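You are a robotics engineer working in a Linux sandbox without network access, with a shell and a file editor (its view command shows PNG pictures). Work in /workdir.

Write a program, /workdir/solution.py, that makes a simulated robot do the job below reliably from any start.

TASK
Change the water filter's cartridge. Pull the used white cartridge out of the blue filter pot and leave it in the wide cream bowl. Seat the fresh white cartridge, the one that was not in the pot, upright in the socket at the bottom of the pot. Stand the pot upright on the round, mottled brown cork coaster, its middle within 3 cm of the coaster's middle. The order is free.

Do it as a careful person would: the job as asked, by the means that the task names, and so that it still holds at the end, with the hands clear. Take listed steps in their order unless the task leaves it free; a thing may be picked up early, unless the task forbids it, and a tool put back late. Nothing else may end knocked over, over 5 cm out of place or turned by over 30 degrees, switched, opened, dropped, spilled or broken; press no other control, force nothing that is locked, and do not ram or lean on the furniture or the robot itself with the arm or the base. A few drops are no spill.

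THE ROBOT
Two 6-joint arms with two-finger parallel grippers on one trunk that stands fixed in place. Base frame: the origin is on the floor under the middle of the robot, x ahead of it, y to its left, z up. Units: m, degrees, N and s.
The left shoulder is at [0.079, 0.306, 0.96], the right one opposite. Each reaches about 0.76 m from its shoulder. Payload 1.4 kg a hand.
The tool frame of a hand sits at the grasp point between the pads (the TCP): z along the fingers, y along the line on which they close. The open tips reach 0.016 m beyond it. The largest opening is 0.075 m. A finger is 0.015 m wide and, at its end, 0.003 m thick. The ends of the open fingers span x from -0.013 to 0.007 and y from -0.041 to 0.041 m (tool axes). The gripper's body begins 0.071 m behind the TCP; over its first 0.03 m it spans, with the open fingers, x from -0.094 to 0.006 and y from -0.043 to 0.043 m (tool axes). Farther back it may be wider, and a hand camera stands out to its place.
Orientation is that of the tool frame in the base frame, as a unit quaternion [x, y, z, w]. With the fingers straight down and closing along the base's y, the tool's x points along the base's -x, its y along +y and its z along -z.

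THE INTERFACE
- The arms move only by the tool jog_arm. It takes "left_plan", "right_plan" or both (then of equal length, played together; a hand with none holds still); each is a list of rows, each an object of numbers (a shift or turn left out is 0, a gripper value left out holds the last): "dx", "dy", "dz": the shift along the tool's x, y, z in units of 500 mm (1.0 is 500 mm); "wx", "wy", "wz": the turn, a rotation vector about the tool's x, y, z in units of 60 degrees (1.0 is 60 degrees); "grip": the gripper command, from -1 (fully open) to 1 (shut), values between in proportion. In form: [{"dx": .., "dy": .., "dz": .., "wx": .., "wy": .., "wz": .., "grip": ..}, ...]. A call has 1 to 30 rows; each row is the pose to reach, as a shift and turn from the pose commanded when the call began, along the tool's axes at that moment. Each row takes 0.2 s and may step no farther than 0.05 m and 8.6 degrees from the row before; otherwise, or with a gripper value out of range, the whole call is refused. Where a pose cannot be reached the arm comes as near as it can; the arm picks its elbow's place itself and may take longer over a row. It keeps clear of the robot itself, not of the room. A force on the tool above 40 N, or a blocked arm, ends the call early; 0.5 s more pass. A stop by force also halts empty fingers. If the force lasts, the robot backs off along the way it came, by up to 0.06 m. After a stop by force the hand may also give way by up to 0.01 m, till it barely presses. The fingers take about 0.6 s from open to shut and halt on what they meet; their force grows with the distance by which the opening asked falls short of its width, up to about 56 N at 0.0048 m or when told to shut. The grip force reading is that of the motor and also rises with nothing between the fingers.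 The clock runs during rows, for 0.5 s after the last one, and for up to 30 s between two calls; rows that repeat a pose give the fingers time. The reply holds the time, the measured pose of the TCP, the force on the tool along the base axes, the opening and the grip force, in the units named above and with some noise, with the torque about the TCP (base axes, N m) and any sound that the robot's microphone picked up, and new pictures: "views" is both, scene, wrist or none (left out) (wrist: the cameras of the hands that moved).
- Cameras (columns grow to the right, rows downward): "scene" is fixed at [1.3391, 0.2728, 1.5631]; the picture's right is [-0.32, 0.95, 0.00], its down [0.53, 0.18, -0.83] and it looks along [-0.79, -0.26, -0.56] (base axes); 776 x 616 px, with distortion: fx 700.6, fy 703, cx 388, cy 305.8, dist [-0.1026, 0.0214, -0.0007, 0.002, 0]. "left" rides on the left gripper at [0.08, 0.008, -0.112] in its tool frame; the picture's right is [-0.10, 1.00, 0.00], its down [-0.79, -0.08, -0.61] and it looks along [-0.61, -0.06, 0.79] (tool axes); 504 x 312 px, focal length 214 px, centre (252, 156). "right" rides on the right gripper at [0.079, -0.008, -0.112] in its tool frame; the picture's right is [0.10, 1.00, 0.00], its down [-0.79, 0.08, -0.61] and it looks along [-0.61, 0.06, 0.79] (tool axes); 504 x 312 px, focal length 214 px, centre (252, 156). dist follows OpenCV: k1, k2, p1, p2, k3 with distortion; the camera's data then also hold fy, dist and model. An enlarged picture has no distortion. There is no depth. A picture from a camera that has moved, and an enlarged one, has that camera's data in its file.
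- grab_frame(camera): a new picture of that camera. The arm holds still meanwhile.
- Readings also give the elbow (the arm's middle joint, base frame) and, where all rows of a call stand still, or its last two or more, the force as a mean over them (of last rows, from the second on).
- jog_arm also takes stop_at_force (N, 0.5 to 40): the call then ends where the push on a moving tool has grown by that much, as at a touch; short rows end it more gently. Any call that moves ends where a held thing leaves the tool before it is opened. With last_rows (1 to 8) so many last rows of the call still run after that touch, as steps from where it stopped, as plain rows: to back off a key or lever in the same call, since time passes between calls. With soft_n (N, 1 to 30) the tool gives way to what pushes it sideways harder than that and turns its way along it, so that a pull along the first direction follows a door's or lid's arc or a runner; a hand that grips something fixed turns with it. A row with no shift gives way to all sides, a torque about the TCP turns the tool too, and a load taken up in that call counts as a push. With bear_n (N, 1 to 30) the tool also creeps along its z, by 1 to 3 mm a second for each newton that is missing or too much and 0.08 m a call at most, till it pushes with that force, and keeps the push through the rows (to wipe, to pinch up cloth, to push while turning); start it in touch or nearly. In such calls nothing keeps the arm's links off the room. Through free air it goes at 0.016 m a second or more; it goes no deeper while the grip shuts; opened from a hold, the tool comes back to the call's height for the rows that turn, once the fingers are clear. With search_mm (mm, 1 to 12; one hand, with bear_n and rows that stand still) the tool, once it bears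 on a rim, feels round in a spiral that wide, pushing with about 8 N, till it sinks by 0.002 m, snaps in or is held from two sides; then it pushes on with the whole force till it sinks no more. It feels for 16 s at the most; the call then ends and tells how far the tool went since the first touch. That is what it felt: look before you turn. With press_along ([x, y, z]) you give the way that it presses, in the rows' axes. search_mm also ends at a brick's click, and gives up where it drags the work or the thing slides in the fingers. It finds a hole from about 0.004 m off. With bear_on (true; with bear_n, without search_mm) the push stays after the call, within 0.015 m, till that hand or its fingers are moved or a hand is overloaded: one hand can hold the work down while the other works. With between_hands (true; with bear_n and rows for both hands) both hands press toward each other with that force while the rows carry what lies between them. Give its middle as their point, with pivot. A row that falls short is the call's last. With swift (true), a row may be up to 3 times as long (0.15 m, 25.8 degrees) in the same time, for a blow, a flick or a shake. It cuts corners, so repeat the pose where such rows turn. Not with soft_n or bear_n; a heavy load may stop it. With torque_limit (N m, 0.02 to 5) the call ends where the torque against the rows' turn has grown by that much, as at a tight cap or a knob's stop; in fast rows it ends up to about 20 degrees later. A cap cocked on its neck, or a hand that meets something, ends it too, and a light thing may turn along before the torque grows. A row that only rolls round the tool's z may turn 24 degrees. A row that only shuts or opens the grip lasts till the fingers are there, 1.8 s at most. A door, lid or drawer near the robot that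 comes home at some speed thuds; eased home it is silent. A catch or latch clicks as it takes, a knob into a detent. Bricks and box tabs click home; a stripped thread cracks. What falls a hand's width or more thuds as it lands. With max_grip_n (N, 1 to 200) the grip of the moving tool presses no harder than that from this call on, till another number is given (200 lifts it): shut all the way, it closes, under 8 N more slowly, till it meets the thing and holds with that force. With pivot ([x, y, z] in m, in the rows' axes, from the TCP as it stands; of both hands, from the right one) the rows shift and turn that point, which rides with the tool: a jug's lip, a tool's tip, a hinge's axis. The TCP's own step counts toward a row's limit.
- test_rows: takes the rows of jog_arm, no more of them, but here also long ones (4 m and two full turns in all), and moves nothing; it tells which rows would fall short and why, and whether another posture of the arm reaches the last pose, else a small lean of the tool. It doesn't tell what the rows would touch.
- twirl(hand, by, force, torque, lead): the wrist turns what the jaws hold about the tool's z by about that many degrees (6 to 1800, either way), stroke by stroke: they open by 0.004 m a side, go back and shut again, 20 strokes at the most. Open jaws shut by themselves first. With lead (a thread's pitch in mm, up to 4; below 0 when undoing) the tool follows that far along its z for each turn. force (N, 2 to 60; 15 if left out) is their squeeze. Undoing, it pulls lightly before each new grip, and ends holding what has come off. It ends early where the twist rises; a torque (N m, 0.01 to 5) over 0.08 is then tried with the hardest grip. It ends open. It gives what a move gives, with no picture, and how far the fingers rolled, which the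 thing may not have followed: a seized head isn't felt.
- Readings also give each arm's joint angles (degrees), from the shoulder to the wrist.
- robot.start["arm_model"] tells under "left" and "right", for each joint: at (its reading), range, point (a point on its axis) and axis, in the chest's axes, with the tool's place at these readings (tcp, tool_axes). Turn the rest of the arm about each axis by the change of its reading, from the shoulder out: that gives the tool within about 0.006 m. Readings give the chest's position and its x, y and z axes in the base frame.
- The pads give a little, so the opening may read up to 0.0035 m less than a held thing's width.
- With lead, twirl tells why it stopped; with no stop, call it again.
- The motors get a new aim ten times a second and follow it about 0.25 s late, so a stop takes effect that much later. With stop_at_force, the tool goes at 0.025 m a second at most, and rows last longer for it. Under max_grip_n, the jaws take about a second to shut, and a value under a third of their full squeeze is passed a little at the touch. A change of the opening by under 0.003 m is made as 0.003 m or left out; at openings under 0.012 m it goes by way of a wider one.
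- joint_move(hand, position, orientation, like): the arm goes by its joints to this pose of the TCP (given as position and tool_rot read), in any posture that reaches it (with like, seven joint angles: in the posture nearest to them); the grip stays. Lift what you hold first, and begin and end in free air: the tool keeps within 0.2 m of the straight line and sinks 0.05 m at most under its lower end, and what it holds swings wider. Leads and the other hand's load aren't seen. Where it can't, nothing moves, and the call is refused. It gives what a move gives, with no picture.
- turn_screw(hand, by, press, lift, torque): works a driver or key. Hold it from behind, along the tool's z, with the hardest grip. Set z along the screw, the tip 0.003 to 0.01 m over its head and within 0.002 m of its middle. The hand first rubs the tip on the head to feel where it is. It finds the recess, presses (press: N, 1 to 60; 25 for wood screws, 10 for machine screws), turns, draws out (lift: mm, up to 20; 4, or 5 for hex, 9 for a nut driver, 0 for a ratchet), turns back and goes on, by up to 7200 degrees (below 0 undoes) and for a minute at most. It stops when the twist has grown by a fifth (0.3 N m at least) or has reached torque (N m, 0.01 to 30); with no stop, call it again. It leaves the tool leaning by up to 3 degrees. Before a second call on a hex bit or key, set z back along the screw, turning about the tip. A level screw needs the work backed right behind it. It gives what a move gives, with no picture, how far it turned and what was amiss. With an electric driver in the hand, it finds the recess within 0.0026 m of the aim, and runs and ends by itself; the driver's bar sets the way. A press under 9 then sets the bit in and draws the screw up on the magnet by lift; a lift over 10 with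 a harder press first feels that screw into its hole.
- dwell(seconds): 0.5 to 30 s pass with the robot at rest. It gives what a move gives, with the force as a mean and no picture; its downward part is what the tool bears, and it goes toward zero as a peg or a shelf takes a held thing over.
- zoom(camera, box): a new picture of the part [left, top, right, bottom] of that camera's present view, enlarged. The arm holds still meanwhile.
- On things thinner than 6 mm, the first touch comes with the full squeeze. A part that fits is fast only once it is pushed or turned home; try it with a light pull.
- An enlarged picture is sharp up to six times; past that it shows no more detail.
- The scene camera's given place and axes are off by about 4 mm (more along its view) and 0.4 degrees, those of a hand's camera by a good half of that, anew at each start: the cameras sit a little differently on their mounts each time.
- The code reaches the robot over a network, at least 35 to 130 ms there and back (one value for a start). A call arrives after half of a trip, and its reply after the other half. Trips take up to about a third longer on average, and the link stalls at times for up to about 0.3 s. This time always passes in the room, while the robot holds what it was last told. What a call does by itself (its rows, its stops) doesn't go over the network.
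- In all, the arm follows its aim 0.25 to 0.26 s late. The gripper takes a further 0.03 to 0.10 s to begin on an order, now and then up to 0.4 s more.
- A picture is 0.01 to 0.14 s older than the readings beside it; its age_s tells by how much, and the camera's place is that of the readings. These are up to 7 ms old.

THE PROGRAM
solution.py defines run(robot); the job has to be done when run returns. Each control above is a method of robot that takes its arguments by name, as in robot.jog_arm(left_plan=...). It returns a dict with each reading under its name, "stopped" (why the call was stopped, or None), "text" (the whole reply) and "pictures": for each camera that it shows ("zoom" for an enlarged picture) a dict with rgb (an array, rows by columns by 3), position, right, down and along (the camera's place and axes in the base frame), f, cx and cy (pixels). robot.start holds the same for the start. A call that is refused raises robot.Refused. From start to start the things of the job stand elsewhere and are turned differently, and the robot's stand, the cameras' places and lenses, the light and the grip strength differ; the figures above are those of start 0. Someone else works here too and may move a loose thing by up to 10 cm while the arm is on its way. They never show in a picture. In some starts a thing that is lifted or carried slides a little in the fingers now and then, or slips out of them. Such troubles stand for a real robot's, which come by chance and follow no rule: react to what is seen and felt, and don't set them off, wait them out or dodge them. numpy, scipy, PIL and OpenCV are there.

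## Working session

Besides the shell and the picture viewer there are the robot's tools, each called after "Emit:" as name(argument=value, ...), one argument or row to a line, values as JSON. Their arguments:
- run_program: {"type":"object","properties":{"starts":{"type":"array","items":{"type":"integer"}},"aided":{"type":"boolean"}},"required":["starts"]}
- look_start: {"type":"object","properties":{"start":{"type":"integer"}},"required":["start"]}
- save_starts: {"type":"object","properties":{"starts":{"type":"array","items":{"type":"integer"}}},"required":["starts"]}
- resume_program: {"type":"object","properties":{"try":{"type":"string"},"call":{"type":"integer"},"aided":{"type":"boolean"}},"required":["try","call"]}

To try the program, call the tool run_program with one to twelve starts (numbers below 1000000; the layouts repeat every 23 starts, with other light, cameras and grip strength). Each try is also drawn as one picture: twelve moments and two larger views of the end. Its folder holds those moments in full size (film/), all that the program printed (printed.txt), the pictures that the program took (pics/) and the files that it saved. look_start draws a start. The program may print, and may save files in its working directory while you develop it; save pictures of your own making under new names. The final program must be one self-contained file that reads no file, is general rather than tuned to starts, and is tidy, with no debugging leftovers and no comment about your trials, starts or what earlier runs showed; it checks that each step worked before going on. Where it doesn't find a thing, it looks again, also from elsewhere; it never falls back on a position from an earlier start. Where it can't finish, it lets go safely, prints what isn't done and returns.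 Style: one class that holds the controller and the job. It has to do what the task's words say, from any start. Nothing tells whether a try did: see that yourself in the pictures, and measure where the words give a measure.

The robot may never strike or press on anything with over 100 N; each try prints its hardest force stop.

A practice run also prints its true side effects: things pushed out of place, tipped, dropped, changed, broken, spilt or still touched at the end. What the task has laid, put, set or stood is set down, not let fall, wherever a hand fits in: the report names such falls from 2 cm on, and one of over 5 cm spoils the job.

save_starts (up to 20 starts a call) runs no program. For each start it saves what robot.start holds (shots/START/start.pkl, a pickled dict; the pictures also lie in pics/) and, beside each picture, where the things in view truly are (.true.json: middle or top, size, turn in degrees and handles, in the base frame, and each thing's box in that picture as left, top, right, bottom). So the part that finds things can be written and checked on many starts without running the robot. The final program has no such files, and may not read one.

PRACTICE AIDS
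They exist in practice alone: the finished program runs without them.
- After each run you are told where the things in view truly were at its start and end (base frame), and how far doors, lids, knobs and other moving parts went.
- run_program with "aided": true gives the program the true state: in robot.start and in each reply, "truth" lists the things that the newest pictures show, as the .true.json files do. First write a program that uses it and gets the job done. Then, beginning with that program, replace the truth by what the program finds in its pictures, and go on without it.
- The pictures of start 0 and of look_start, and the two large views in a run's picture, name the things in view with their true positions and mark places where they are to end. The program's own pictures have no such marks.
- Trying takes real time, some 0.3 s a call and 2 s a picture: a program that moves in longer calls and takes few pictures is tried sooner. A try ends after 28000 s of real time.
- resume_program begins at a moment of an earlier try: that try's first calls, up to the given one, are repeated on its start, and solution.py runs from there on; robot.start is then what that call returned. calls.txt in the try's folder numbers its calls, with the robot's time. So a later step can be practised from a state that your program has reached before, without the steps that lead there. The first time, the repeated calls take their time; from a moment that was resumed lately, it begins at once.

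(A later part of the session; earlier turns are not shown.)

```bash
cd /workdir; wc -l src/*.py; cat build.sh; cat src/a_head.py src/b_vision.py
```

```text
   58 src/a_head.py
  274 src/b_vision.py
  258 src/c_arm.py
   84 src/d_search.py
  270 src/e_control.py
  262 src/ee_look.py
  180 src/f_plan.py
  271 src/g_job.py
 1657 total
#!/bin/bash
# build.sh [final]
cd /workdir
if [ "$1" = final ]; then cat src/*.py > solution.py; else
{ cat src/*.py; echo; echo "_LOGGED = '''survey park travel sight sight_load sight_content align_scene locate approach choose_grip pick lower release put lift relay move_pot discard_used seat_fresh plan_relay recover scan scan_pot carry insert has_moved let_go'''.split()"; cat debug.py; [ -n "$1" ] && cat "$1"; } > solution.py; fi
python3 -m py_compile solution.py && wc -l solution.py
"""Change the water filter's cartridge and stand the pot on the cork coaster.

All things are solids of revolution. They are found by fitting their outlines to the pictures:
roughly with the scene camera, then with the camera of the hand that is about to touch them.
Lengths are in metres; angles are in degrees unless they are joint angles (radians).
"""
import itertools
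from collections import Counter
from functools import partial
from types import SimpleNamespace as Record

import cv2
import numpy as np
from scipy.spatial.transform import Rotation

UP = np.array([0.0, 0.0, 1.0])
HANDS = ("left", "right")
COUNTER_Z = 0.914
WORK_AREA = ((0.2, 1.1), (-0.8, 0.7))      # the ranges of x and y in which things are sought

# A shape has an outer and an inner profile (heights, radii) and the edges that it shows.
# A ring is (radius, height, arc seen from above, arc seen from below, cue), a side is
# (radius, height, radius, height, cue); the cue tells how the picture changes across that edge, going outward.
POT = Record(
    radius=0.070, height=0.124,
    outer=([0.0, 0.012, 0.020, 0.124], [0.058, 0.0658, 0.0655, 0.0696]),
    inner=([0.018, 0.019, 0.124], [0.0, 0.061, 0.0657]),
    rings=[(0.0693, 0.1235, "far", "near", "less blue"), (0.0657, 0.124, "all", "none", "lighter"),
           (0.0658, 0.0115, "near", "near", "less blue")],
    sides=[(0.0659, 0.030, 0.0695, 0.120, "less blue")])
CARTRIDGE = Record(
    radius=0.026, height=0.088,
    outer=([0.0, 0.060, 0.0601, 0.072, 0.077, 0.088], [0.020, 0.026, 0.006, 0.006, 0.009, 0.008]),
    inner=None,
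    rings=[(0.0243, 0.060, "all", "none", "lighter"), (0.026, 0.060, "none", "near", "any"),
           (0.020, 0.0, "near", "all", "any"), (0.008, 0.088, "far", "near", "any")],
    sides=[(0.020, 0.0, 0.026, 0.060, "any"), (0.009, 0.077, 0.008, 0.088, "any")])
BOWL = Record(
    radius=0.158, height=0.067,
    outer=([0.0, 0.015, 0.035, 0.055, 0.067], [0.075, 0.110, 0.140, 0.154, 0.156]),
    inner=([0.006, 0.0061, 0.018, 0.035, 0.050, 0.067], [0.0, 0.075, 0.105, 0.130, 0.143, 0.151]),
    rings=[(0.157, 0.0665, "far", "near", "any"), (0.158, 0.063, "near", "none", "less warm")], sides=[])
COASTER = Record(
    radius=0.048, height=0.006, outer=([0.0, 0.006], [0.048, 0.048]), inner=None,
    rings=[(0.048, 0.006, "far", "none", "less warm"), (0.048, 0.0, "near", "none", "less warm")], sides=[])

SOCKET_FLOOR, SOCKET_TOP = 0.020, 0.036    # above the pot's foot
SHOULDER, KNOB = 0.060, 0.082              # above a cartridge's foot: the top of its body, and its knob
LYING = 84.3                               # the lean of a cartridge that lies on its tapered side
FULL_OPENING, GRIP_OPENING = 0.075, 0.040
HOLDS = [(KNOB, GRIP_OPENING), (0.038, FULL_OPENING)]    # the heights at which a cartridge is taken, with the openings
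NARROW_HOLDS = [(0.077, 0.030), (0.045, 0.064)]          # the same for one that has toppled in the pot
STANDOFF = 0.04                            # how far back along the fingers a hand stops before it closes in
CARRY, OVER_POT = 0.028, 0.145             # how high a foot is carried, and lifted to pass the pot's rim
AWKWARD, UNFIT = 10.0, 100.0               # the costs of a plan that is a last resort, and of one that cannot be
SHAPES = {"pot": POT, "bowl": BOWL, "coaster": COASTER, "used": CARTRIDGE, "fresh": CARTRIDGE}
TITLES = {"pot": "the pot", "bowl": "the bowl", "coaster": "the coaster",
          "used": "the used cartridge", "fresh": "the fresh cartridge"}


# ---------------------------------------------------------------- geometry

def unit(v):
    v = np.asarray(v, float)
    return v / np.maximum(np.linalg.norm(v, axis=-1, keepdims=True), 1e-12)


def turn(rotvec):
    return Rotation.from_rotvec(rotvec).as_matrix()


def rotvec(matrix):
    return Rotation.from_matrix(matrix).as_rotvec()


def nearest_rotation(matrix):
    u, _, vt = np.linalg.svd(matrix)
    return u @ vt


def angle_between(a, b):
    return float(np.degrees(np.arccos(np.clip(unit(a) @ unit(b), -1, 1))))


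def turn_onto(a, b):
    """The smallest rotation that takes direction a to direction b."""
    return turn(unit(np.cross(a, b)) * np.radians(angle_between(a, b)))


def heading(azimuth):
    angle = np.radians(azimuth)
    return np.stack([np.cos(angle), np.sin(angle), 0 * angle], -1)


def flat_distance(a, b):
    return float(np.linalg.norm((np.asarray(a) - b)[:2]))


def body(shape, foot, axis=UP):
    """A shape placed with the middle of its foot at a point and its axis along a direction."""
    return Record(shape=shape, foot=np.array(foot, float), axis=unit(axis))


def cylindrical(thing, points):
    """Distance from a thing's axis and height above its foot."""
    d = points - thing.foot
    height = d @ thing.axis
    return np.sqrt(np.maximum((d * d).sum(-1) - height ** 2, 0)), height


def inside(thing, points, shrink=0.0):
    radius, height = cylindrical(thing, points)
    shape = thing.shape
    solid = (height > shrink) & (height < shape.height - shrink)
    solid &= radius < np.interp(height, *shape.outer) - shrink
    if shape.inner:
        solid &= radius > np.interp(height, *shape.inner) - (height < shape.inner[0][0])
    return solid


# ---------------------------------------------------------------- pictures

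def make_view(picture):
    axes = nearest_rotation(np.array([picture["right"], picture["down"], picture["along"]], float))
    rgb = np.asarray(picture["rgb"], np.float32)
    return Record(rgb=rgb, eye=np.array(picture["position"], float), axes=axes,
                  focal=np.array([picture["f"], picture.get("fy", picture["f"])]),
                  centre=np.array([picture["cx"], picture["cy"]]) - 0.5,
                  dist=picture.get("dist"), size=np.array(rgb.shape[1::-1]), slopes={},
                  mask=np.zeros(rgb.shape[:2], np.float32))


def project(view, points):
    """Pixels of points; those behind or far beside the camera land outside the picture."""
    d = (np.asarray(points) - view.eye) @ view.axes.T
    x, y = (d[..., k] / np.maximum(d[..., 2], 1e-4) for k in (0, 1))
    if view.dist is not None:
        k1, k2, p1, p2, k3 = view.dist
        rr = np.minimum(x * x + y * y, 1.2)
        gain = 1 + rr * (k1 + rr * (k2 + rr * k3))
        x, y = (x * gain + 2 * p1 * x * y + p2 * (rr + 2 * x * x),
                y * gain + 2 * p2 * x * y + p1 * (rr + 2 * y * y))
    return np.stack([x, y], -1) * view.focal + view.centre


def pixels_per_metre(view, point):
    return view.focal[0] / max((point - view.eye) @ view.axes[2], 0.02)


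def in_picture(view, pixels, margin=2):
    return ((pixels > margin) & (pixels < view.size - 1 - margin)).all(-1)


def sample(image, pixels):
    """Bilinear samples of an image, zero outside it."""
    flat = np.clip(pixels, -9, 9999).reshape(-1, 2).astype(np.float32)
    grid = np.pad(flat, ((0, 512 - len(flat) % 512), (0, 0))).reshape(-1, 512, 2)
    values = cv2.remap(image, grid, None, cv2.INTER_LINEAR)
    return values.reshape(-1, *image.shape[2:])[:len(flat)].reshape(pixels.shape[:-1] + image.shape[2:])


def tones(view, blur):
    """Lightness, blueness and greenness on log scales, so that a colour cast only shifts them."""
    r, g, b = np.moveaxis(np.log(cv2.GaussianBlur(view.rgb, (0, 0), blur) + 14), -1, 0)
    return np.dstack([(r + g + b) / 3, b - r, g - (r + b) / 2])


def edge_strength(view, blur, pixels, normals, cues):
    """How plainly (0 to 1) the expected edge shows at pixels[i, ...] across normals[i]."""
    if blur not in view.slopes:
        image = tones(view, blur)
        gain = 2.5 * np.hypot(blur, 1.0) / 8
        view.slopes[blur] = [cv2.Sobel(image, -1, dx, 1 - dx, scale=gain) for dx in (1, 0)]
    gx, gy = (sample(g, pixels) for g in view.slopes[blur])
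    nx, ny = (normals[:, k].reshape((-1,) + (1,) * (gx.ndim - 1)) for k in (0, 1))
    across, along = gx * nx + gy * ny, gy * nx - gx * ny
    strength = np.zeros(pixels.shape[:-1], np.float32)
    for cue in set(cues):
        pick = cues == cue
        if cue == "any":
            step, skew = (np.linalg.norm(g[pick], axis=-1) for g in (across, along))
        else:
            channel, sign = {"lighter": (0, 1), "darker": (0, -1), "less blue": (1, -1), "less warm": (1, 1)}[cue]
            step, skew = np.maximum(sign * across[pick][..., channel], 0), along[pick][..., channel]
        strength[pick] = step / (step + 0.12) * step ** 2 / (step ** 2 + 2 * skew ** 2 + 1e-6)
    return strength


def outline(view, thing, others=(), count=48, whole=False):
    """Points on a thing's edges, their outward normals in the picture and their cues.

    Those that cannot be seen are left out; with whole, only those that the thing itself hides.
    """
    axis, shape = thing.axis, thing.shape
    distance, eye_height = cylindrical(thing, view.eye)
    front = unit(view.eye - thing.foot - eye_height * axis)
    side = np.cross(axis, front)
    points, tangents, inward, cues = [], [], [], []
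    for radius, height, from_above, from_below, cue in shape.rings:
        n = max(16, int(count * np.sqrt(radius / shape.radius)))
        angles = (np.arange(n) + 0.5) * 2 * np.pi / n
        nearness = np.cos(angles) - radius / max(distance, radius)
        arc = from_above if eye_height > height + 0.06 * distance else from_below
        angles = angles[(arc == "all") | (arc == np.where(nearness > 0, "near", "far"))]
        out = np.outer(np.cos(angles), front) + np.outer(np.sin(angles), side)
        points.append(thing.foot + height * axis + radius * out)
        tangents.append(np.cross(axis, out))
        inward.append(-out)
        cues += [cue] * len(angles)
    for r0, h0, r1, h1, cue in shape.sides:
        cosine = (r0 + (r1 - r0) / (h1 - h0) * (eye_height - h0)) / max(distance, 1e-6)
        if abs(cosine) > 0.9:
            continue
        share = np.linspace(0.1, 0.9, max(3, int(count / 4 * (h1 - h0) / shape.height)))
        for sign in (-1, 1):
            out = cosine * front + sign * np.sqrt(1 - cosine ** 2) * side
            run = (h1 - h0) * axis + (r1 - r0) * out
            points.append(thing.foot + h0 * axis + r0 * out + np.outer(share, run))
            tangents.append(np.tile(unit(run), (len(share), 1)))
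            inward.append(np.tile(-out, (len(share), 1)))
            cues += [cue] * len(share)
    points, tangents, inward = (np.vstack(a) for a in (points, tangents, inward))
    pixels = project(view, points)
    normals = unit(project(view, points + 1e-4 * tangents) - pixels)[:, ::-1] * [1, -1]
    normals *= -np.sign(((project(view, points + 1e-4 * inward) - pixels) * normals).sum(-1))[:, None]
    seen = in_sight(view.eye, points, [thing]) if whole else visible(view, points, [thing, *others])
    return points[seen], normals[seen], np.array(cues)[seen]


def in_sight(eye, points, things):
    """Which points the things do not hide from an eye."""
    reach = np.minimum(np.linalg.norm(eye - points, axis=-1), 0.3)
    rays = points[:, None] + (unit(eye - points) * reach[:, None])[:, None] * np.linspace(0.01, 1, 120)[:, None]
    seen = np.ones(len(points), bool)
    for thing in things:
        seen &= ~inside(thing, rays, 0.0007).any(1)
    return seen


def visible(view, points, things):
    """Which points lie in the picture and are hidden neither by the things nor by the view's mask."""
    pixels = project(view, points)
    return in_picture(view, pixels) & (sample(view.mask, pixels) < 0.5) & in_sight(view.eye, points, things)


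def middle(thing):
    return thing.foot + thing.axis * thing.shape.height / 2


def shares(view, thing, points):
    """The share that each point has in the length of a thing's outline in the picture."""
    pixels, near = project(view, points), 0.2 * thing.shape.radius * pixels_per_metre(view, middle(thing))
    weights = 1 / (np.linalg.norm(pixels[:, None] - pixels, axis=-1) < near).sum(1)
    return weights / weights.sum()


def slide_to_edges(view, thing, others, span):
    """Shift a thing across and along the line of sight, up to span, to where its outline fits best."""
    scale = pixels_per_metre(view, middle(thing))
    step = max(1.5, span * scale / 16)
    ticks = np.arange(-16, 17) * step
    ticks = ticks[np.abs(ticks) <= span * scale + 1]
    shifts = np.stack(np.meshgrid(ticks, ticks), -1).reshape(-1, 2)
    sight = middle(thing) - view.eye
    best = (-1.0, thing)
    for depth in (0.0, -0.4 * span, 0.4 * span):
        trial = body(thing.shape, thing.foot + depth * unit(sight), thing.axis)
        points, normals, cues = outline(view, trial, others)
        if len(points) < 8:
            continue
        pixels = project(view, points)[:, None] + shifts
        scores = shares(view, trial, points) @ edge_strength(view, round(0.7 * step, 0), pixels, normals, cues)
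        scores *= 1 - 0.1 * (shifts ** 2).sum(1) / (span * scale) ** 2
        k = np.argmax(scores)
        if scores[k] > best[0]:
            best = (scores[k], body(thing.shape, trial.foot + shifts[k] / scale @ view.axes[:2], thing.axis))
    return best[1]


def fit(view, guess, others=(), span=0.02, shift_spread=(0.02, 0.02, 0.02), lean_spread=5.0):
    """Fit a thing's pose to the edges of a picture, near a guess that is trusted as the spreads say.

    The result also tells the share of its outline that the picture bears out (support)
    and the number of outline points in view (count).
    """
    thing = slide_to_edges(view, guess, others, span) if span else guess
    scale = pixels_per_metre(view, middle(thing))
    prior = 1 / np.r_[shift_spread, [np.radians(lean_spread)] * 3] ** 2
    fine = max(0.35, 0.0002 * scale)
    support, count = 0.0, 0
    for width in (0.006, 0.004, 0.003, 0.002, 0.0015, 0.0015):
        width = max(2.5, width * scale * max(1.0, thing.shape.radius / 0.06))
        points, normals, cues = outline(view, thing, others, 96)
        count = len(points)
        if count < 12:
            support = 0.0
            break
        pixels = project(view, points)
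        offsets = np.linspace(-width, width, 41)
        strength = edge_strength(view, max(0.7, round(width / 6)),
                                 pixels[:, None] + offsets[:, None] * normals[:, None], normals, cues)
        peak = np.argmax(strength * (1 - 0.3 * (offsets / width) ** 2), axis=1)
        top = strength[np.arange(count), peak]
        crest = np.maximum(strength - 0.85 * top[:, None], 0) * (np.abs(np.arange(41) - peak[:, None]) < 9) + 1e-9
        found = (crest * offsets).sum(1) / crest.sum(1)
        weight = np.clip((top - 0.08) / 0.3, 0, 1)
        shifting = np.stack([((project(view, points + 1e-4 * e) - pixels) * normals).sum(1) / 1e-4
                             for e in np.eye(3)], 1)
        slope = np.hstack([shifting, np.cross(points - middle(thing), shifting)])
        so_far = np.r_[middle(thing) - middle(guess), np.cross(guess.axis, thing.axis)]
        change = np.zeros(6)
        for tolerance in (width, width / 2, width / 4, width / 4):
            w = weight / (1 + ((found - slope @ change) / tolerance) ** 2) ** 2 / (4 * fine) ** 2
            change = np.linalg.solve(slope.T @ (slope * w[:, None]) + np.diag(prior),
                                     slope.T @ (w * found) - prior * so_far)
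        axis = turn(change[3:]) @ thing.axis
        thing = body(thing.shape, middle(thing) + change[:3] - axis * thing.shape.height / 2, axis)
        support = float(shares(view, thing, points) @ ((top > 0.15) & (np.abs(found - slope @ change) < width / 2.5)))
    return Record(**vars(body(thing.shape, thing.foot, thing.axis)), support=support, count=count)


def fit_loosely(view, guess, others, span):
    """Fit a cartridge whose lean is not well known, starting anew from leans round the best one so far."""
    best = fit(view, guess, others, span, (0.01,) * 3, 15.0)
    for step in (0.16, 0.08):
        centre, axis = middle(best), best.axis
        for k, sign in itertools.product((0, 1), (-1, 1)):
            tilted = turn(sign * step * view.axes[k]) @ axis
            trial = fit(view, body(CARTRIDGE, centre - tilted * CARTRIDGE.height / 2, tilted), others, 0.0,
                        (0.01,) * 3, 15.0)
            best = max(best, trial, key=lambda seen: seen.support)
    return best
```

```bash
cd /workdir; cat src/c_arm.py src/d_search.py src/e_control.py
```

```text
# ---------------------------------------------------------------- arms

def make_arm(model, chest, camera, tool_position, tool_axes):
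    """Link lengths, joint limits and the camera's housing of one arm.

    Its joint angles are: azimuth, rise of the upper arm, bend of the elbow, bend of the wrist,
    sideways swing of the hand and roll.
    """
    base, shoulder, _, elbow, wrist, swing, roll = np.array(model["point"]) + chest
    axes = nearest_rotation(np.array(model["tool_axes"]).T)
    tcp = np.array(model["tcp"]) + chest
    hinge = roll + axes[:, 2] * ((swing - roll) @ axes[:, 2])
    corners = np.array(list(itertools.product((-0.011, 0.011), (-0.011, 0.011), (-0.024, -0.002))))
    arm = Record(base=np.r_[base[:2], shoulder[2]], offset=flat_distance(shoulder, base),
                 upper=np.linalg.norm(elbow - shoulder), fore=np.linalg.norm(wrist - elbow),
                 link=np.linalg.norm(hinge - wrist), hinge=axes.T @ (hinge - tcp),
                 camera=(camera.eye + corners @ camera.axes - tool_position) @ tool_axes)
    joints, _ = solve_joints(arm, tcp, axes)
    travel = np.radians(np.delete(np.array(model["range"]) - np.array(model["at"])[:, None], 2, axis=0))
    out = heading(np.degrees(joints[0]))
    senses = np.sign([model["axis"][0][2], -1, 1, 1, np.dot(model["axis"][5], out), model["axis"][6] @ axes[:, 2]])
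    arm.limits = np.sort(joints[:, None] + senses[:, None] * travel, axis=1)
    return arm


def solve_joints(arm, position, axes):
    """Joint angles for tool poses, and how much farther the arm could stretch."""
    hinge = position + axes @ arm.hinge - arm.base
    azimuth = np.arctan2(hinge[..., 1], hinge[..., 0])
    out = heading(np.degrees(azimuth))
    x, z = axes[..., 0], axes[..., 2]
    pitch = np.arctan2(z[..., 2], (z * out).sum(-1))
    swing = np.arcsin(np.clip((z * np.cross(UP, out)).sum(-1), -1, 1))
    far = (hinge * out).sum(-1) - arm.offset - arm.link * np.cos(pitch)
    high = hinge[..., 2] - arm.link * np.sin(pitch)
    stretch = np.hypot(far, high)
    bend = np.arccos(np.clip((stretch ** 2 - arm.upper ** 2 - arm.fore ** 2) / (2 * arm.upper * arm.fore), -1, 0.995))
    rise = np.arctan2(high, far) + np.arctan2(arm.fore * np.sin(bend), arm.upper + arm.fore * np.cos(bend))
    level_x = np.sin(pitch)[..., None] * out - np.cos(pitch)[..., None] * UP
    roll = np.arctan2((x * np.cross(z, level_x)).sum(-1), (x * level_x).sum(-1))
    return np.stack([azimuth, rise, bend, rise - bend - pitch, swing, roll], -1), arm.upper + arm.fore - stretch


def solve_pose(arm, joints):
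    """The tool's position and axes for joint angles, and the shoulder, elbow, wrist and hinge."""
    azimuth, rise, bend, wrist, swing, roll = (joints[..., k, None] for k in range(6))
    out = heading(np.degrees(azimuth[..., 0]))
    pitch = rise - bend - wrist
    points = [arm.base + arm.offset * out]
    for length, angle in ((arm.upper, rise), (arm.fore, rise - bend), (arm.link, pitch)):
        points.append(points[-1] + length * (np.cos(angle) * out + np.sin(angle) * UP))
    z = np.cos(swing) * (np.cos(pitch) * out + np.sin(pitch) * UP) + np.sin(swing) * np.cross(UP, out)
    level_x = np.sin(pitch) * out - np.cos(pitch) * UP
    x = np.cos(roll) * level_x + np.sin(roll) * np.cross(z, level_x)
    axes = np.stack([x, np.cross(z, x), z], -1)
    return points[-1] - axes @ arm.hinge, axes, np.stack(points, -2)


def within_reach(arm, position, axes):
    """The nearest tool poses that the arm can take."""
    return solve_pose(arm, np.clip(solve_joints(arm, position, axes)[0], *(arm.limits + [0.01, -0.01]).T))[:2]


def azimuth_of(arm, point):
    d = np.asarray(point) - arm.base
    return np.degrees(np.arctan2(d[..., 1], d[..., 0]))


def tool_axes(azimuth, tilt, roll=0.0):
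    """Tool axes with the fingers tilted from straight down toward an azimuth, then rolled."""
    angles = np.stack(np.broadcast_arrays(azimuth, 180.0 - np.asarray(tilt), roll), -1)
    return Rotation.from_euler("ZYZ", angles, degrees=True).as_matrix()


def stance(azimuth, lean=0.0, spin=0.0):
    """A thing's forward, left and up axes: facing an azimuth, its foot swung forward by lean, then spun."""
    angles = np.stack(np.broadcast_arrays(azimuth, -np.asarray(lean), spin), -1)
    return Rotation.from_euler("ZYZ", angles, degrees=True).as_matrix()


def upright(thing):
    return thing.axis[2] > 0.9


def foot_azimuth(thing):
    """The direction in which the foot of a leaning or lying thing points."""
    return np.degrees(np.arctan2(-thing.axis[1], -thing.axis[0]))


def lying(centre, azimuth, level=COUNTER_Z):
    """A cartridge that lies on a level surface with its middle over a point."""
    axis = stance(azimuth, LYING)[:, 2]
    foot = centre[:2] - axis[:2] * CARTRIDGE.height / 2
    return body(CARTRIDGE, [*foot, level + CARTRIDGE.outer[1][0]], axis)


def leaning(centre, azimuth, lean):
    """A cartridge with its middle at a point."""
    axis = stance(azimuth, lean)[:, 2]
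    return body(CARTRIDGE, centre - axis * CARTRIDGE.height / 2, axis)


def rested(seen, like):
    """A measured thing, put right so that it stands or lies as another does, on the same surface."""
    if upright(like):
        return body(like.shape, [*seen.foot[:2], like.foot[2]])
    return lying(middle(seen), foot_azimuth(seen), like.foot[2] - CARTRIDGE.outer[1][0])


def moved(thing, position, axes):
    """A thing given in a tool's frame, in the base frame."""
    return body(thing.shape, position + axes @ thing.foot, axes @ thing.axis)


def in_tool_frame(thing, position, axes):
    return body(thing.shape, (thing.foot - position) @ axes, thing.axis @ axes)


def as_gripped(thing, position, axes):
    """A thing in the tool's frame once the pads have shut; they square a cartridge up with themselves."""
    load = in_tool_frame(thing, position, axes)
    if thing.shape is CARTRIDGE:
        height, axis = -load.foot @ load.axis, unit(load.axis * [1, 0, 1])
        load = body(CARTRIDGE, (load.foot + height * load.axis) * [1, 0, 1] - height * axis, axis)
    return load


def opening_for(load):
    """How wide the fingers open to let go of a load."""
    return FULL_OPENING if -load.foot @ load.axis < SHOULDER else GRIP_OPENING


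def tool_for(load, foot, frame):
    """Tool poses that put a load's foot at a point, in a stance; the pads close along its left axis."""
    left = unit([0, 1, 0] - load.axis[1] * load.axis)
    axes = frame @ np.array([np.cross(left, load.axis), left, load.axis])
    return foot - axes @ load.foot, axes


def backed(pose, distance):
    """Tool poses drawn back along the fingers."""
    return pose[0] - distance * pose[1][..., 2], pose[1]


def grid(*values):
    """All combinations of the values, as one flat array for each argument."""
    return [a.ravel() for a in np.meshgrid(*values, indexing="ij")]


def tightness(room, ample):
    """A cost that grows from zero as room falls short of ample, and is UNFIT when there is none."""
    return np.clip(1 - room / ample, 0, 1) ** 2 + UNFIT * (room <= 0)


def straight(start, end):
    """Tool poses, close together, along a straight line."""
    shift, twist = end[0] - start[0], rotvec(end[1] @ start[1].T)
    count = int(max(np.linalg.norm(shift) / 0.008, np.linalg.norm(twist) / 0.03)) + 2
    share = np.linspace(0, 1, count)[:, None]
    return start[0] + share * shift, turn(share * twist) @ start[1]


def joined(paths):
    return tuple(np.concatenate(part) for part in zip(*paths))


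def paced(arm, path, step):
    """Poses along a path, one for each row: at most step apart, closer at both ends and where the elbow turns fast."""
    positions, axes = path
    twists = rotvec(axes[1:] @ np.swapaxes(axes[:-1], 1, 2))
    rows = np.max([np.linalg.norm(np.diff(positions, axis=0), axis=1) / step,
                   np.linalg.norm(twists, axis=1) / min(0.11, 4 * step),
                   np.abs(np.diff(solve_joints(arm, *path)[0][:, 2])) / (8 * step)], axis=0)
    done = np.r_[0, np.cumsum(rows + 1e-9)]
    count = int(np.ceil(done[-1])) + 2 * (done[-1] > 2)
    speed = np.minimum(1, np.minimum(np.arange(1, count + 1), np.arange(count, 0, -1)) / 3)
    index = np.interp(np.cumsum(speed) / speed.sum() * done[-1], done, np.arange(len(done)))
    k = np.minimum(index.astype(int), len(twists) - 1)
    share = (index - k)[:, None]
    return positions[k] + share * (positions[k + 1] - positions[k]), turn(share * twists[k]) @ axes[k]


def hand_balls(arm, opening):
    """Balls (x, y, z, radius in the tool frame) that cover the hand; the first four are the fingers' ends."""
    half = opening / 2
    balls = [(x, sign * (half + y), z, radius) for x, y, z, radius in
             ((-0.002, 0.002, 0.008, 0.008), (-0.006, 0.005, -0.010, 0.011), (-0.009, 0.009, -0.030, 0.014),
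              (-0.010, 0.014, -0.055, 0.016), (-0.040, 0.012, -0.055, 0.016)) for sign in (-1, 1)]
    balls += [(x, y, -0.087, 0.019) for x in (-0.013, -0.045, -0.078) for y in (-0.028, 0.0, 0.028)]
    balls += [(arm.hinge[0], 0.0, z, 0.033) for z in (-0.12, -0.15)]
    housing = arm.camera.mean(0)
    balls += [(*(housing + share * (np.array([-0.02, 0.0, -0.135]) - housing)), 0.007) for share in (0.25, 0.5, 0.75)]
    return np.array(balls + [(*corner, 0.001) for corner in arm.camera])


def fingers(arm, opening):
    """Centres and radii of the hand's balls that its own camera can see."""
    balls = hand_balls(arm, opening)[:19]
    return balls[:, :3], balls[:, 3]


def arm_balls(arm, position, axes, opening):
    """Centres and radii of balls that cover the hand and the links at tool poses."""
    balls = hand_balls(arm, opening)
    chain = solve_pose(arm, solve_joints(arm, position, axes)[0])[2]
    links = [chain[..., k, :] * (1 - share) + chain[..., k + 1, :] * share + (k == 1) * 0.015 * UP
             for k, n in enumerate((6, 7, 2)) for share in np.arange(1, n + 1) / n]
    centres = np.concatenate([position[..., None, :] + balls[:, :3] @ np.swapaxes(axes, -1, -2),
                              np.stack(links, -2)], -2)
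    return centres, np.r_[balls[:, 3], np.full(len(links), 0.038)]


def gap(thing, points, hollow=False):
    """Distance of points from a thing, below zero inside it. A pot counts as filled unless hollow."""
    radius, height = cylindrical(thing, points)
    shape = thing.shape
    if shape is BOWL:
        depth = height - np.interp(radius, shape.inner[1][1:], shape.inner[0][1:])
        near_rim = np.hypot(radius - 0.154, height - 0.063) - 0.005
        return np.where(radius < 0.154, np.minimum(0.8 * depth, near_rim),
                        np.where(height < 0.063, radius - shape.radius, near_rim))
    beside, above = radius - shape.radius, np.abs(height - shape.height / 2) - shape.height / 2
    if hollow and shape is POT:
        beside = np.maximum(beside, np.interp(height, *shape.inner) - radius)
    return np.where(np.maximum(beside, above) > 0, np.hypot(np.maximum(beside, 0), np.maximum(above, 0)),
                    np.maximum(beside, above))


def surface_points(thing):
    """Points round a thing at each height of its profile."""
    first = unit(np.cross(thing.axis, [0.3, 0.9, 0.1]))
    angles = np.linspace(0, 2 * np.pi, 12, endpoint=False)
    ring = np.outer(np.cos(angles), first) + np.outer(np.sin(angles), np.cross(thing.axis, first))
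    return np.vstack([thing.foot + height * thing.axis + radius * ring for height, radius in zip(*thing.shape.outer)])


def mask_balls(view, centres, radii):
    """Mark the parts of a view that balls hide."""
    for centre, radius in zip(centres, radii):
        if (centre - view.eye) @ view.axes[2] > 0.05:
            pixel = tuple(int(c) for c in np.clip(project(view, centre), -9999, 9999))
            cv2.circle(view.mask, pixel, int(radius * pixels_per_metre(view, centre)) + 1, 1.0, -1)


def masked(view, things, window=None):
    """A view in which the pot and cartridges among things, and all outside a window of points, count as hidden."""
    def cover(points):
        corners = np.clip(project(view, points), -9999, 9999).astype(np.int32)
        return cv2.fillConvexPoly(np.zeros_like(view.mask), cv2.convexHull(corners), 1.0)

    parts = [view.mask] if window is None else [view.mask, 1 - cover(window)]
    for thing in things:
        if thing.shape in (POT, CARTRIDGE):
            points = surface_points(thing)
            parts.append(cover(points + 0.007 * unit(points - middle(thing))))
    return Record(**{**vars(view), "mask": np.max(parts, axis=0)})


# ---------------------------------------------------------------- searching a whole picture

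def circle(radius, height, count=12):
    return radius * heading(np.arange(count) * 360 / count) + height * UP


def against_counter(view, things):
    """A view's tones less those of the counter, which are taken from round things that stand on it."""
    image = tones(view, 1.0)
    points = np.vstack([thing.foot * [1, 1, 0] + circle(thing.shape.radius + 0.04, COUNTER_Z, 60) for thing in things])
    points = points[visible(view, points, things)]
    return image - np.median(sample(image, project(view, points)) if len(points) else image.reshape(-1, 3), axis=0)


def white_knob(image, view, shape, feet, axis):
    """Whether something white shows where the knob of a cartridge at each foot would be."""
    pixels = project(view, feet + KNOB * axis + circle(0.004, 0.0, 6)[:, None])
    light, blue, _ = np.moveaxis(sample(image, pixels), -1, 0)
    return ((sample(view.mask, pixels) < 0.5) & (light > -0.6) & (np.abs(blue) < 0.25)).all(0)


def colours_on_counter(image, view, shape, feet, axis):
    """How well (0 to 1) the colours at each foot suit a shape that rests on the counter."""
    def seen(offsets):
        pixels = project(view, feet + offsets[:, None])
        weight = in_picture(view, pixels) * (1 - sample(view.mask, pixels))
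        return sample(image, pixels), weight / (weight.sum(0) + 0.5)

    def mean(offsets):
        values, weight = seen(offsets)
        return (values * weight[..., None]).sum(0).T

    if shape is BOWL:
        values, weight = seen(np.vstack([circle(0.12, 0.04, 16), circle(0.06, 0.02, 8)]))
        cream = (np.abs(values[..., 0]) < 0.6) & (values[..., 1] < 0.02) & (values[..., 1] > -0.45)
        return np.clip((weight * cream).sum(0) / 0.8, 0, 1)
    values, weight = seen(circle(shape.radius + 0.016 + 0.03 * (axis[2] < 0.9), 0.0, 16) * [1, 1, 0])
    bare = (weight * (np.abs(values[..., 1]) < 0.13) * (np.abs(values[..., 0]) < 0.55)).sum(0)
    on_counter = np.clip(bare / 0.6, 0, 1)
    if shape is COASTER:
        _, blue, _ = mean(np.vstack([circle(0.042, 0.006, 16), circle(0.025, 0.006, 8)]))
        return on_counter * np.clip(-blue / 0.3, 0, 1)
    light, blue, _ = mean(np.outer([0.02, 0.03, 0.04], axis))
    white = np.clip(2 - np.abs(blue) / 0.15, 0, 1) * np.clip((light + 0.9) / 0.4, 0, 1)
    if axis[2] < 0.9:
        return on_counter * white
    mesh, blue, _ = mean(circle(0.016, 0.06))
    return on_counter * white * np.clip(-mesh / 0.3, 0, 1) * np.clip(2 - np.abs(blue) / 0.2, 0, 1)
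< truncated lines 309-341 >
    return best


class CartridgeChange:
    """The controller and the job. A step that goes wrong raises RuntimeError and is planned anew."""

    def __init__(self, robot):
        self.robot = robot
        self.reading = robot.start
        self.scene = make_view(robot.start["pictures"]["scene"])
        self.scene_shift = np.zeros(3)
        self.arms, self.lenses = {}, {}
        for hand in HANDS:
            position, axes = self.read_pose(hand)
            lens = make_view(robot.start["pictures"][hand])
            self.arms[hand] = make_arm(robot.start["arm_model"][hand], np.array(robot.start["chest position"]),
                                       lens, position, axes)
            lens.eye, lens.axes = (lens.eye - position) @ axes, lens.axes @ axes
            mask_balls(lens, *fingers(self.arms[hand], GRIP_OPENING))
            self.lenses[hand] = lens
        self.aims = {hand: self.read_pose(hand) for hand in HANDS}
        # How far each hand truly hangs below its reading, and how it is turned about its outward and left axes.
        self.droop = {hand: Record(drop=0.005, twist=np.radians([0.0, 1.0, 0.0])) for hand in HANDS}
        self.things = {}      # where things were last seen or left
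        self.astray = {}      # where things were before they went missing
        self.ground = []      # points of the counter that things have stood on
        self.held = None
        self.troubles = Counter()
        self.chance = np.random.default_rng(0)

    # ------------------------------------------------------------ what is known

    def read_pose(self, hand):
        return (np.array(self.reading[hand + "_position"]),
                Rotation.from_quat(self.reading[hand + "_tool_rot"]).as_matrix())

    def with_droop(self, hand, position, axes, sign=1):
        """The true pose for a read one; with sign -1 the reverse."""
        droop = self.droop[hand]
        twist = stance(azimuth_of(self.arms[hand], position)) @ droop.twist
        return position - sign * droop.drop * UP, turn(sign * twist) @ axes

    def pose(self, hand):
        return self.with_droop(hand, *self.read_pose(hand))

    def width(self, hand):
        return self.reading[hand + "_width"]

    def load(self, hand):
        return self.held.load if self.held and self.held.hand == hand else None

    def carried(self):
        """The held thing in the base frame."""
        return moved(self.held.load, *self.pose(self.held.hand))

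    def others(self, *names):
        """All things that lie about, but for the named ones."""
        names += (self.held.name,) if self.held else ()
        if "pot" in names:
            names += tuple(self.contents("pot"))
        return [thing for name, thing in self.things.items() if name not in names]

    def in_view(self, *names):
        """The things that could hide the named ones."""
        things = {**self.things, **({self.held.name: self.carried()} if self.held else {})}
        return [thing for name, thing in things.items() if name not in names]

    def last_pose(self, name):
        return self.things.get(name) or self.astray.get(name)

    def holds(self, vessel, thing):
        """Whether a thing is a cartridge in the pot or in the bowl, whichever is named."""
        pose = self.last_pose(vessel)
        return (vessel in ("pot", "bowl") and pose is not None and thing.shape is CARTRIDGE
                and flat_distance(middle(thing), pose.foot) < 0.8 * pose.shape.radius)

    def contents(self, vessel):
        return [name for name, thing in self.things.items() if self.holds(vessel, thing)]

    def place(self, name, thing):
        """Note a thing's new pose; what is in it goes along."""
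        for content in self.contents(name):
            self.things[content].foot += thing.foot - self.last_pose(name).foot
        self.things[name] = body(thing.shape, thing.foot, thing.axis)
        self.astray.pop(name, None)

    def lose(self, name):
        if name in self.things:
            self.astray[name] = self.things.pop(name)

    def on_coaster(self):
        return ("pot" in self.things and "coaster" in self.things
                and flat_distance(self.things["pot"].foot, self.things["coaster"].foot) < 0.018)

    def seated(self, name):
        if "pot" not in self.things or name not in self.contents("pot"):
            return False
        offset = self.things[name].foot - self.things["pot"].foot - SOCKET_FLOOR * UP
        return abs(offset[2]) < 0.008 and np.hypot(*offset[:2]) < 0.01 and angle_between(self.things[name].axis, UP) < 9

    def toppled(self, name):
        return name in self.contents("pot") and not self.seated(name)

    def nearest_first(self, point):
        return sorted(HANDS, key=lambda hand: flat_distance(self.arms[hand].base, point))

    # ------------------------------------------------------------ what is possible

    def clearance(self, hand, pose, things, opening, load=None, hollow=False):
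        """The least distance of an arm and its load from the counter and the things, for each pose."""
        points, radii = arm_balls(self.arms[hand], *pose, opening)
        if load is not None:
            extra = pose[0][..., None, :] + surface_points(load) @ np.swapaxes(pose[1], -1, -2)
            points, radii = np.concatenate([points, extra], -2), np.r_[radii, np.zeros(extra.shape[-2])]
        room = (points[..., 2] - radii).min(-1) - COUNTER_Z
        for thing in things:
            room = np.minimum(room, (gap(thing, points, hollow) - radii).min(-1))
        return room

    def reach_cost(self, hand, pose):
        arm = self.arms[hand]
        joints, slack = solve_joints(arm, *self.with_droop(hand, *pose, -1))
        spare = np.minimum(joints - arm.limits[:, 0], arm.limits[:, 1] - joints).min(-1)
        return tightness(slack, 0.02) + tightness(spare, np.radians(7))

    def pose_cost(self, hand, poses, things, opening, load=None, hollow=False):
        """For each pose: zero if it is easy, more near the arm's limits or near things, UNFIT beyond."""
        cost = self.reach_cost(hand, poses)
        ok = cost < UNFIT
        if ok.any():
            room = self.clearance(hand, (poses[0][ok], poses[1][ok]), things, opening, load, hollow)
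            cost[ok] += tightness(room, 0.015)
        return cost

    def hiding_cost(self, hand, pose, name):
        """A cost for the share of a thing that others hide from a hand's camera at a pose."""
        eye, points = pose[0] + pose[1] @ self.lenses[hand].eye, surface_points(self.things[name])[::5]
        return 4 * np.mean(~in_sight(eye, points, self.others(name, "coaster")))

    def variety(self, count):
        """Small costs by chance, so that what went wrong is not tried in just the same way again."""
        return 0.15 * min(sum(self.troubles.values()), 5) * self.chance.random(count)

    # ------------------------------------------------------------ moving

    def send(self, hand, rows, aim):
        """Play rows that end at an aim; raises if they end early or the held thing is lost."""
        lead = self.aims[hand][0] - self.read_pose(hand)[0]
        self.reading = self.robot.jog_arm(**{hand + "_plan": rows})
        stopped, short = self.reading["stopped"], "out of reach" in self.reading["text"]
        position, axes = self.read_pose(hand)
        self.aims[hand] = (position, axes) if stopped else (position + lead, axes) if short else aim
        if self.load(hand) and self.width(hand) < 0.4 * self.held.width:
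            name, thing, self.held = self.held.name, self.carried(), None
            self.place(name, body(thing.shape, [*thing.foot[:2], COUNTER_Z]))
            if thing.shape is CARTRIDGE:
                self.lose(name)
            raise RuntimeError(f"{TITLES[name]} slipped out of the fingers")
        if stopped or short:
            raise RuntimeError(stopped or f"the {hand} hand cannot reach that far")

    def follow(self, hand, path, step, relax=False):
        """Play a path from the present pose on.

        The soft joints trail their aim. That lead is kept, or with relax given up along the way.
        A stretched arm sways, so it gets longer to settle.
        """
        arm = self.arms[hand]
        positions, axes = paced(arm, self.with_droop(hand, *path, -1), step)
        (position, frame), (aim, aim_axes) = self.read_pose(hand), self.aims[hand]
        relax = relax or np.linalg.norm(aim - position) > 0.06
        if relax and len(positions) < 4:
            positions, axes = (np.concatenate([part, [part[-1]] * 3]) for part in (positions, axes))
        share = np.linspace(1, 0 if relax else 1, len(positions) + 1)[1:, None]
        positions, axes = within_reach(arm, positions + share * (aim - position),
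                                       turn(share * rotvec(aim_axes @ frame.T)) @ axes)
        rest = 6 if solve_joints(arm, positions[-1], axes[-1])[1] < 0.012 else 1
        for first in range(0, len(positions), 30 - rest):
            part, (aim, aim_axes) = slice(first, first + 30 - rest), self.aims[hand]
            values = np.hstack([(positions[part] - aim) @ aim_axes / 0.5,
                                np.degrees(rotvec(aim_axes.T @ axes[part])) / 60])
            rows = [dict(zip(("dx", "dy", "dz", "wx", "wy", "wz"), row)) for row in values.tolist()]
            self.send(hand, rows + rows[-1:] * rest, (positions[part][-1], axes[part][-1]))

    def miss(self, hand, goal):
        """How far the grasp point, or the foot of a held cartridge, is from where a pose would have it."""
        (position, axes), load = self.pose(hand), self.load(hand)
        point = load.foot if load and load.shape is CARTRIDGE else np.zeros(3)
        return np.linalg.norm(position - goal[0] + (axes - goal[1]) @ point)

    def line(self, hand, goal, step=0.015, within=0.004, tries=4):
        """Go straight to a pose, and make up for what the soft joints leave short."""
        for _ in range(tries):
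            if self.miss(hand, goal) < within:
                break
            self.follow(hand, straight(self.pose(hand), goal), step)

    def shift(self, hand, offset, step=0.012):
        position, axes = self.pose(hand)
        self.follow(hand, straight((position, axes), (position + offset, axes)), step)

    def routes(self, hand, start, goal, level):
        """Ways between two poses: straight, round the side, low, over the top and, unless level, by the joints."""
        arm = self.arms[hand]
        side = np.cross(UP, unit((goal[0] - start[0]) * [1, 1, 0]))
        half = tuple(part[len(part) // 2] for part in straight(start, goal))
        low, high = sorted([start[0][2], goal[0][2]])
        vias = [[], *([(half[0] + offset * side, half[1])] for offset in (-0.12, -0.06, 0.06, 0.12))]
        vias += [[(np.r_[position[:2], height], axes) for position, axes in (start, goal)]
                 for height in (low, high, high + 0.04, high + 0.08, high + 0.14)]
        vias += [[(np.r_[half[0][:2], height], half[1])] for height in (low, high)]
        routes = [joined(map(straight, [start, *via], [*via, goal])) for via in vias]
        if not level:
            ends = [solve_joints(arm, *self.with_droop(hand, *pose, -1))[0] for pose in (start, goal)]
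            vias = [[[], [q + [0, 0.2, 0, 0, 0, 0]], [q + [0, 0.45, 0, 0, 0, 0]],
                     [q + [0, 0.3, 0, 0, 0, 0], np.r_[q[0], 1.85, 1.4, 1.1, 0, 0]]] for q in ends]
            for out, back in itertools.product(*vias):
                stops = [ends[0], *out, *back[::-1], ends[1]]
                joints = np.vstack([np.linspace(a, b, int(np.abs(b - a).max() / 0.02) + 2)
                                    for a, b in zip(stops, stops[1:])])
                routes.append(self.with_droop(hand, *solve_pose(arm, joints)[:2]))
        return routes

    def travel(self, hand, goal, step=0.03):
        """Go to a pose by the shortest way that keeps clear of things; loads are kept low and the pot level."""
        load = self.load(hand)
        level = load is not None and load.shape is POT
        things = self.others(*(["coaster"] if load is None or level else []))
        best = Record(cost=UNFIT / 10, route=None)
        for route in self.routes(hand, self.pose(hand), goal, level):
            reach = np.minimum(self.reach_cost(hand, route), 3)
            route = self.with_droop(hand, *within_reach(self.arms[hand], *self.with_droop(hand, *route, -1)))
            room = self.clearance(hand, route, things, self.width(hand), load)
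            covered = np.r_[0, np.cumsum(np.linalg.norm(np.diff(route[0], axis=0), axis=1))]
            wanted = np.minimum(room[0] + 0.15 * covered, room[-1] + 0.15 * (covered[-1] - covered))
            cost = (covered[-1] + 40 * np.max(np.minimum(wanted, 0.024 if load else 0.03) - room)
                    + 0.2 * (reach.max() - max(reach[0], reach[-1])) + (2 * route[0][:, 2].mean() if load else 0)
                    + UNFIT * (room.min() < min(0.002, room[0] - 0.002, room[-1] - 0.002)))
            if cost < best.cost:
                best = Record(cost=cost, route=route)
        if best.route is None:
            raise RuntimeError(f"there is no clear way for the {hand} hand")
        self.follow(hand, best.route, step, relax=load is None)
        self.line(hand, goal, within=0.008, tries=3)
        if self.miss(hand, goal) > 0.03:
            raise RuntimeError(f"the {hand} hand did not arrive")

    def set_opening(self, hand, opening):
        if abs(self.width(hand) - opening) > 0.004:
            self.send(hand, [{"grip": 1 - 2 * opening / FULL_OPENING}] * 3, self.aims[hand])

    def park(self, hand, elsewhere=False):
        """Fold an arm outward, where it hides the least from the scene camera."""
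        height = self.pose(hand)[0][2] - COUNTER_Z
        if height < 0.06:
            self.shift(hand, (0.07 - height) * UP, 0.03)
        arm = self.arms[hand]
        azimuths = np.sign(arm.base[1]) * np.array([25.0, 50.0, 75.0, 100.0, 120.0])
        poses = arm.base * [1, 1, 0] + 0.27 * heading(azimuths) + 1.13 * UP, tool_axes(azimuths, 40.0)
        marks = [surface_points(thing) for thing in self.things.values()]
        x, y = grid(np.arange(0.35, 0.9, 0.05), np.arange(-0.5, 0.4, 0.05))
        marks.append(np.stack([x, y, 0 * x + COUNTER_Z], -1))
        centres, radii = arm_balls(arm, *poses, self.width(hand))
        costs = np.abs(azimuths) / 2000 + self.pose_cost(hand, poses, self.others(), self.width(hand))
        for points in marks:
            beside = np.cross((centres - self.scene.eye)[:, :, None], unit(points - self.scene.eye))
            costs += (np.linalg.norm(beside, axis=-1) < radii[:, None] + 0.02).any(1).mean(-1)
        present = np.linalg.norm(poses[0] - self.pose(hand)[0], axis=1) < 0.03
        k = np.argmin(costs + (UNFIT if elsewhere else -0.05) * present)
        if not present[k]:
            self.travel(hand, (poses[0][k], poses[1][k]))
```

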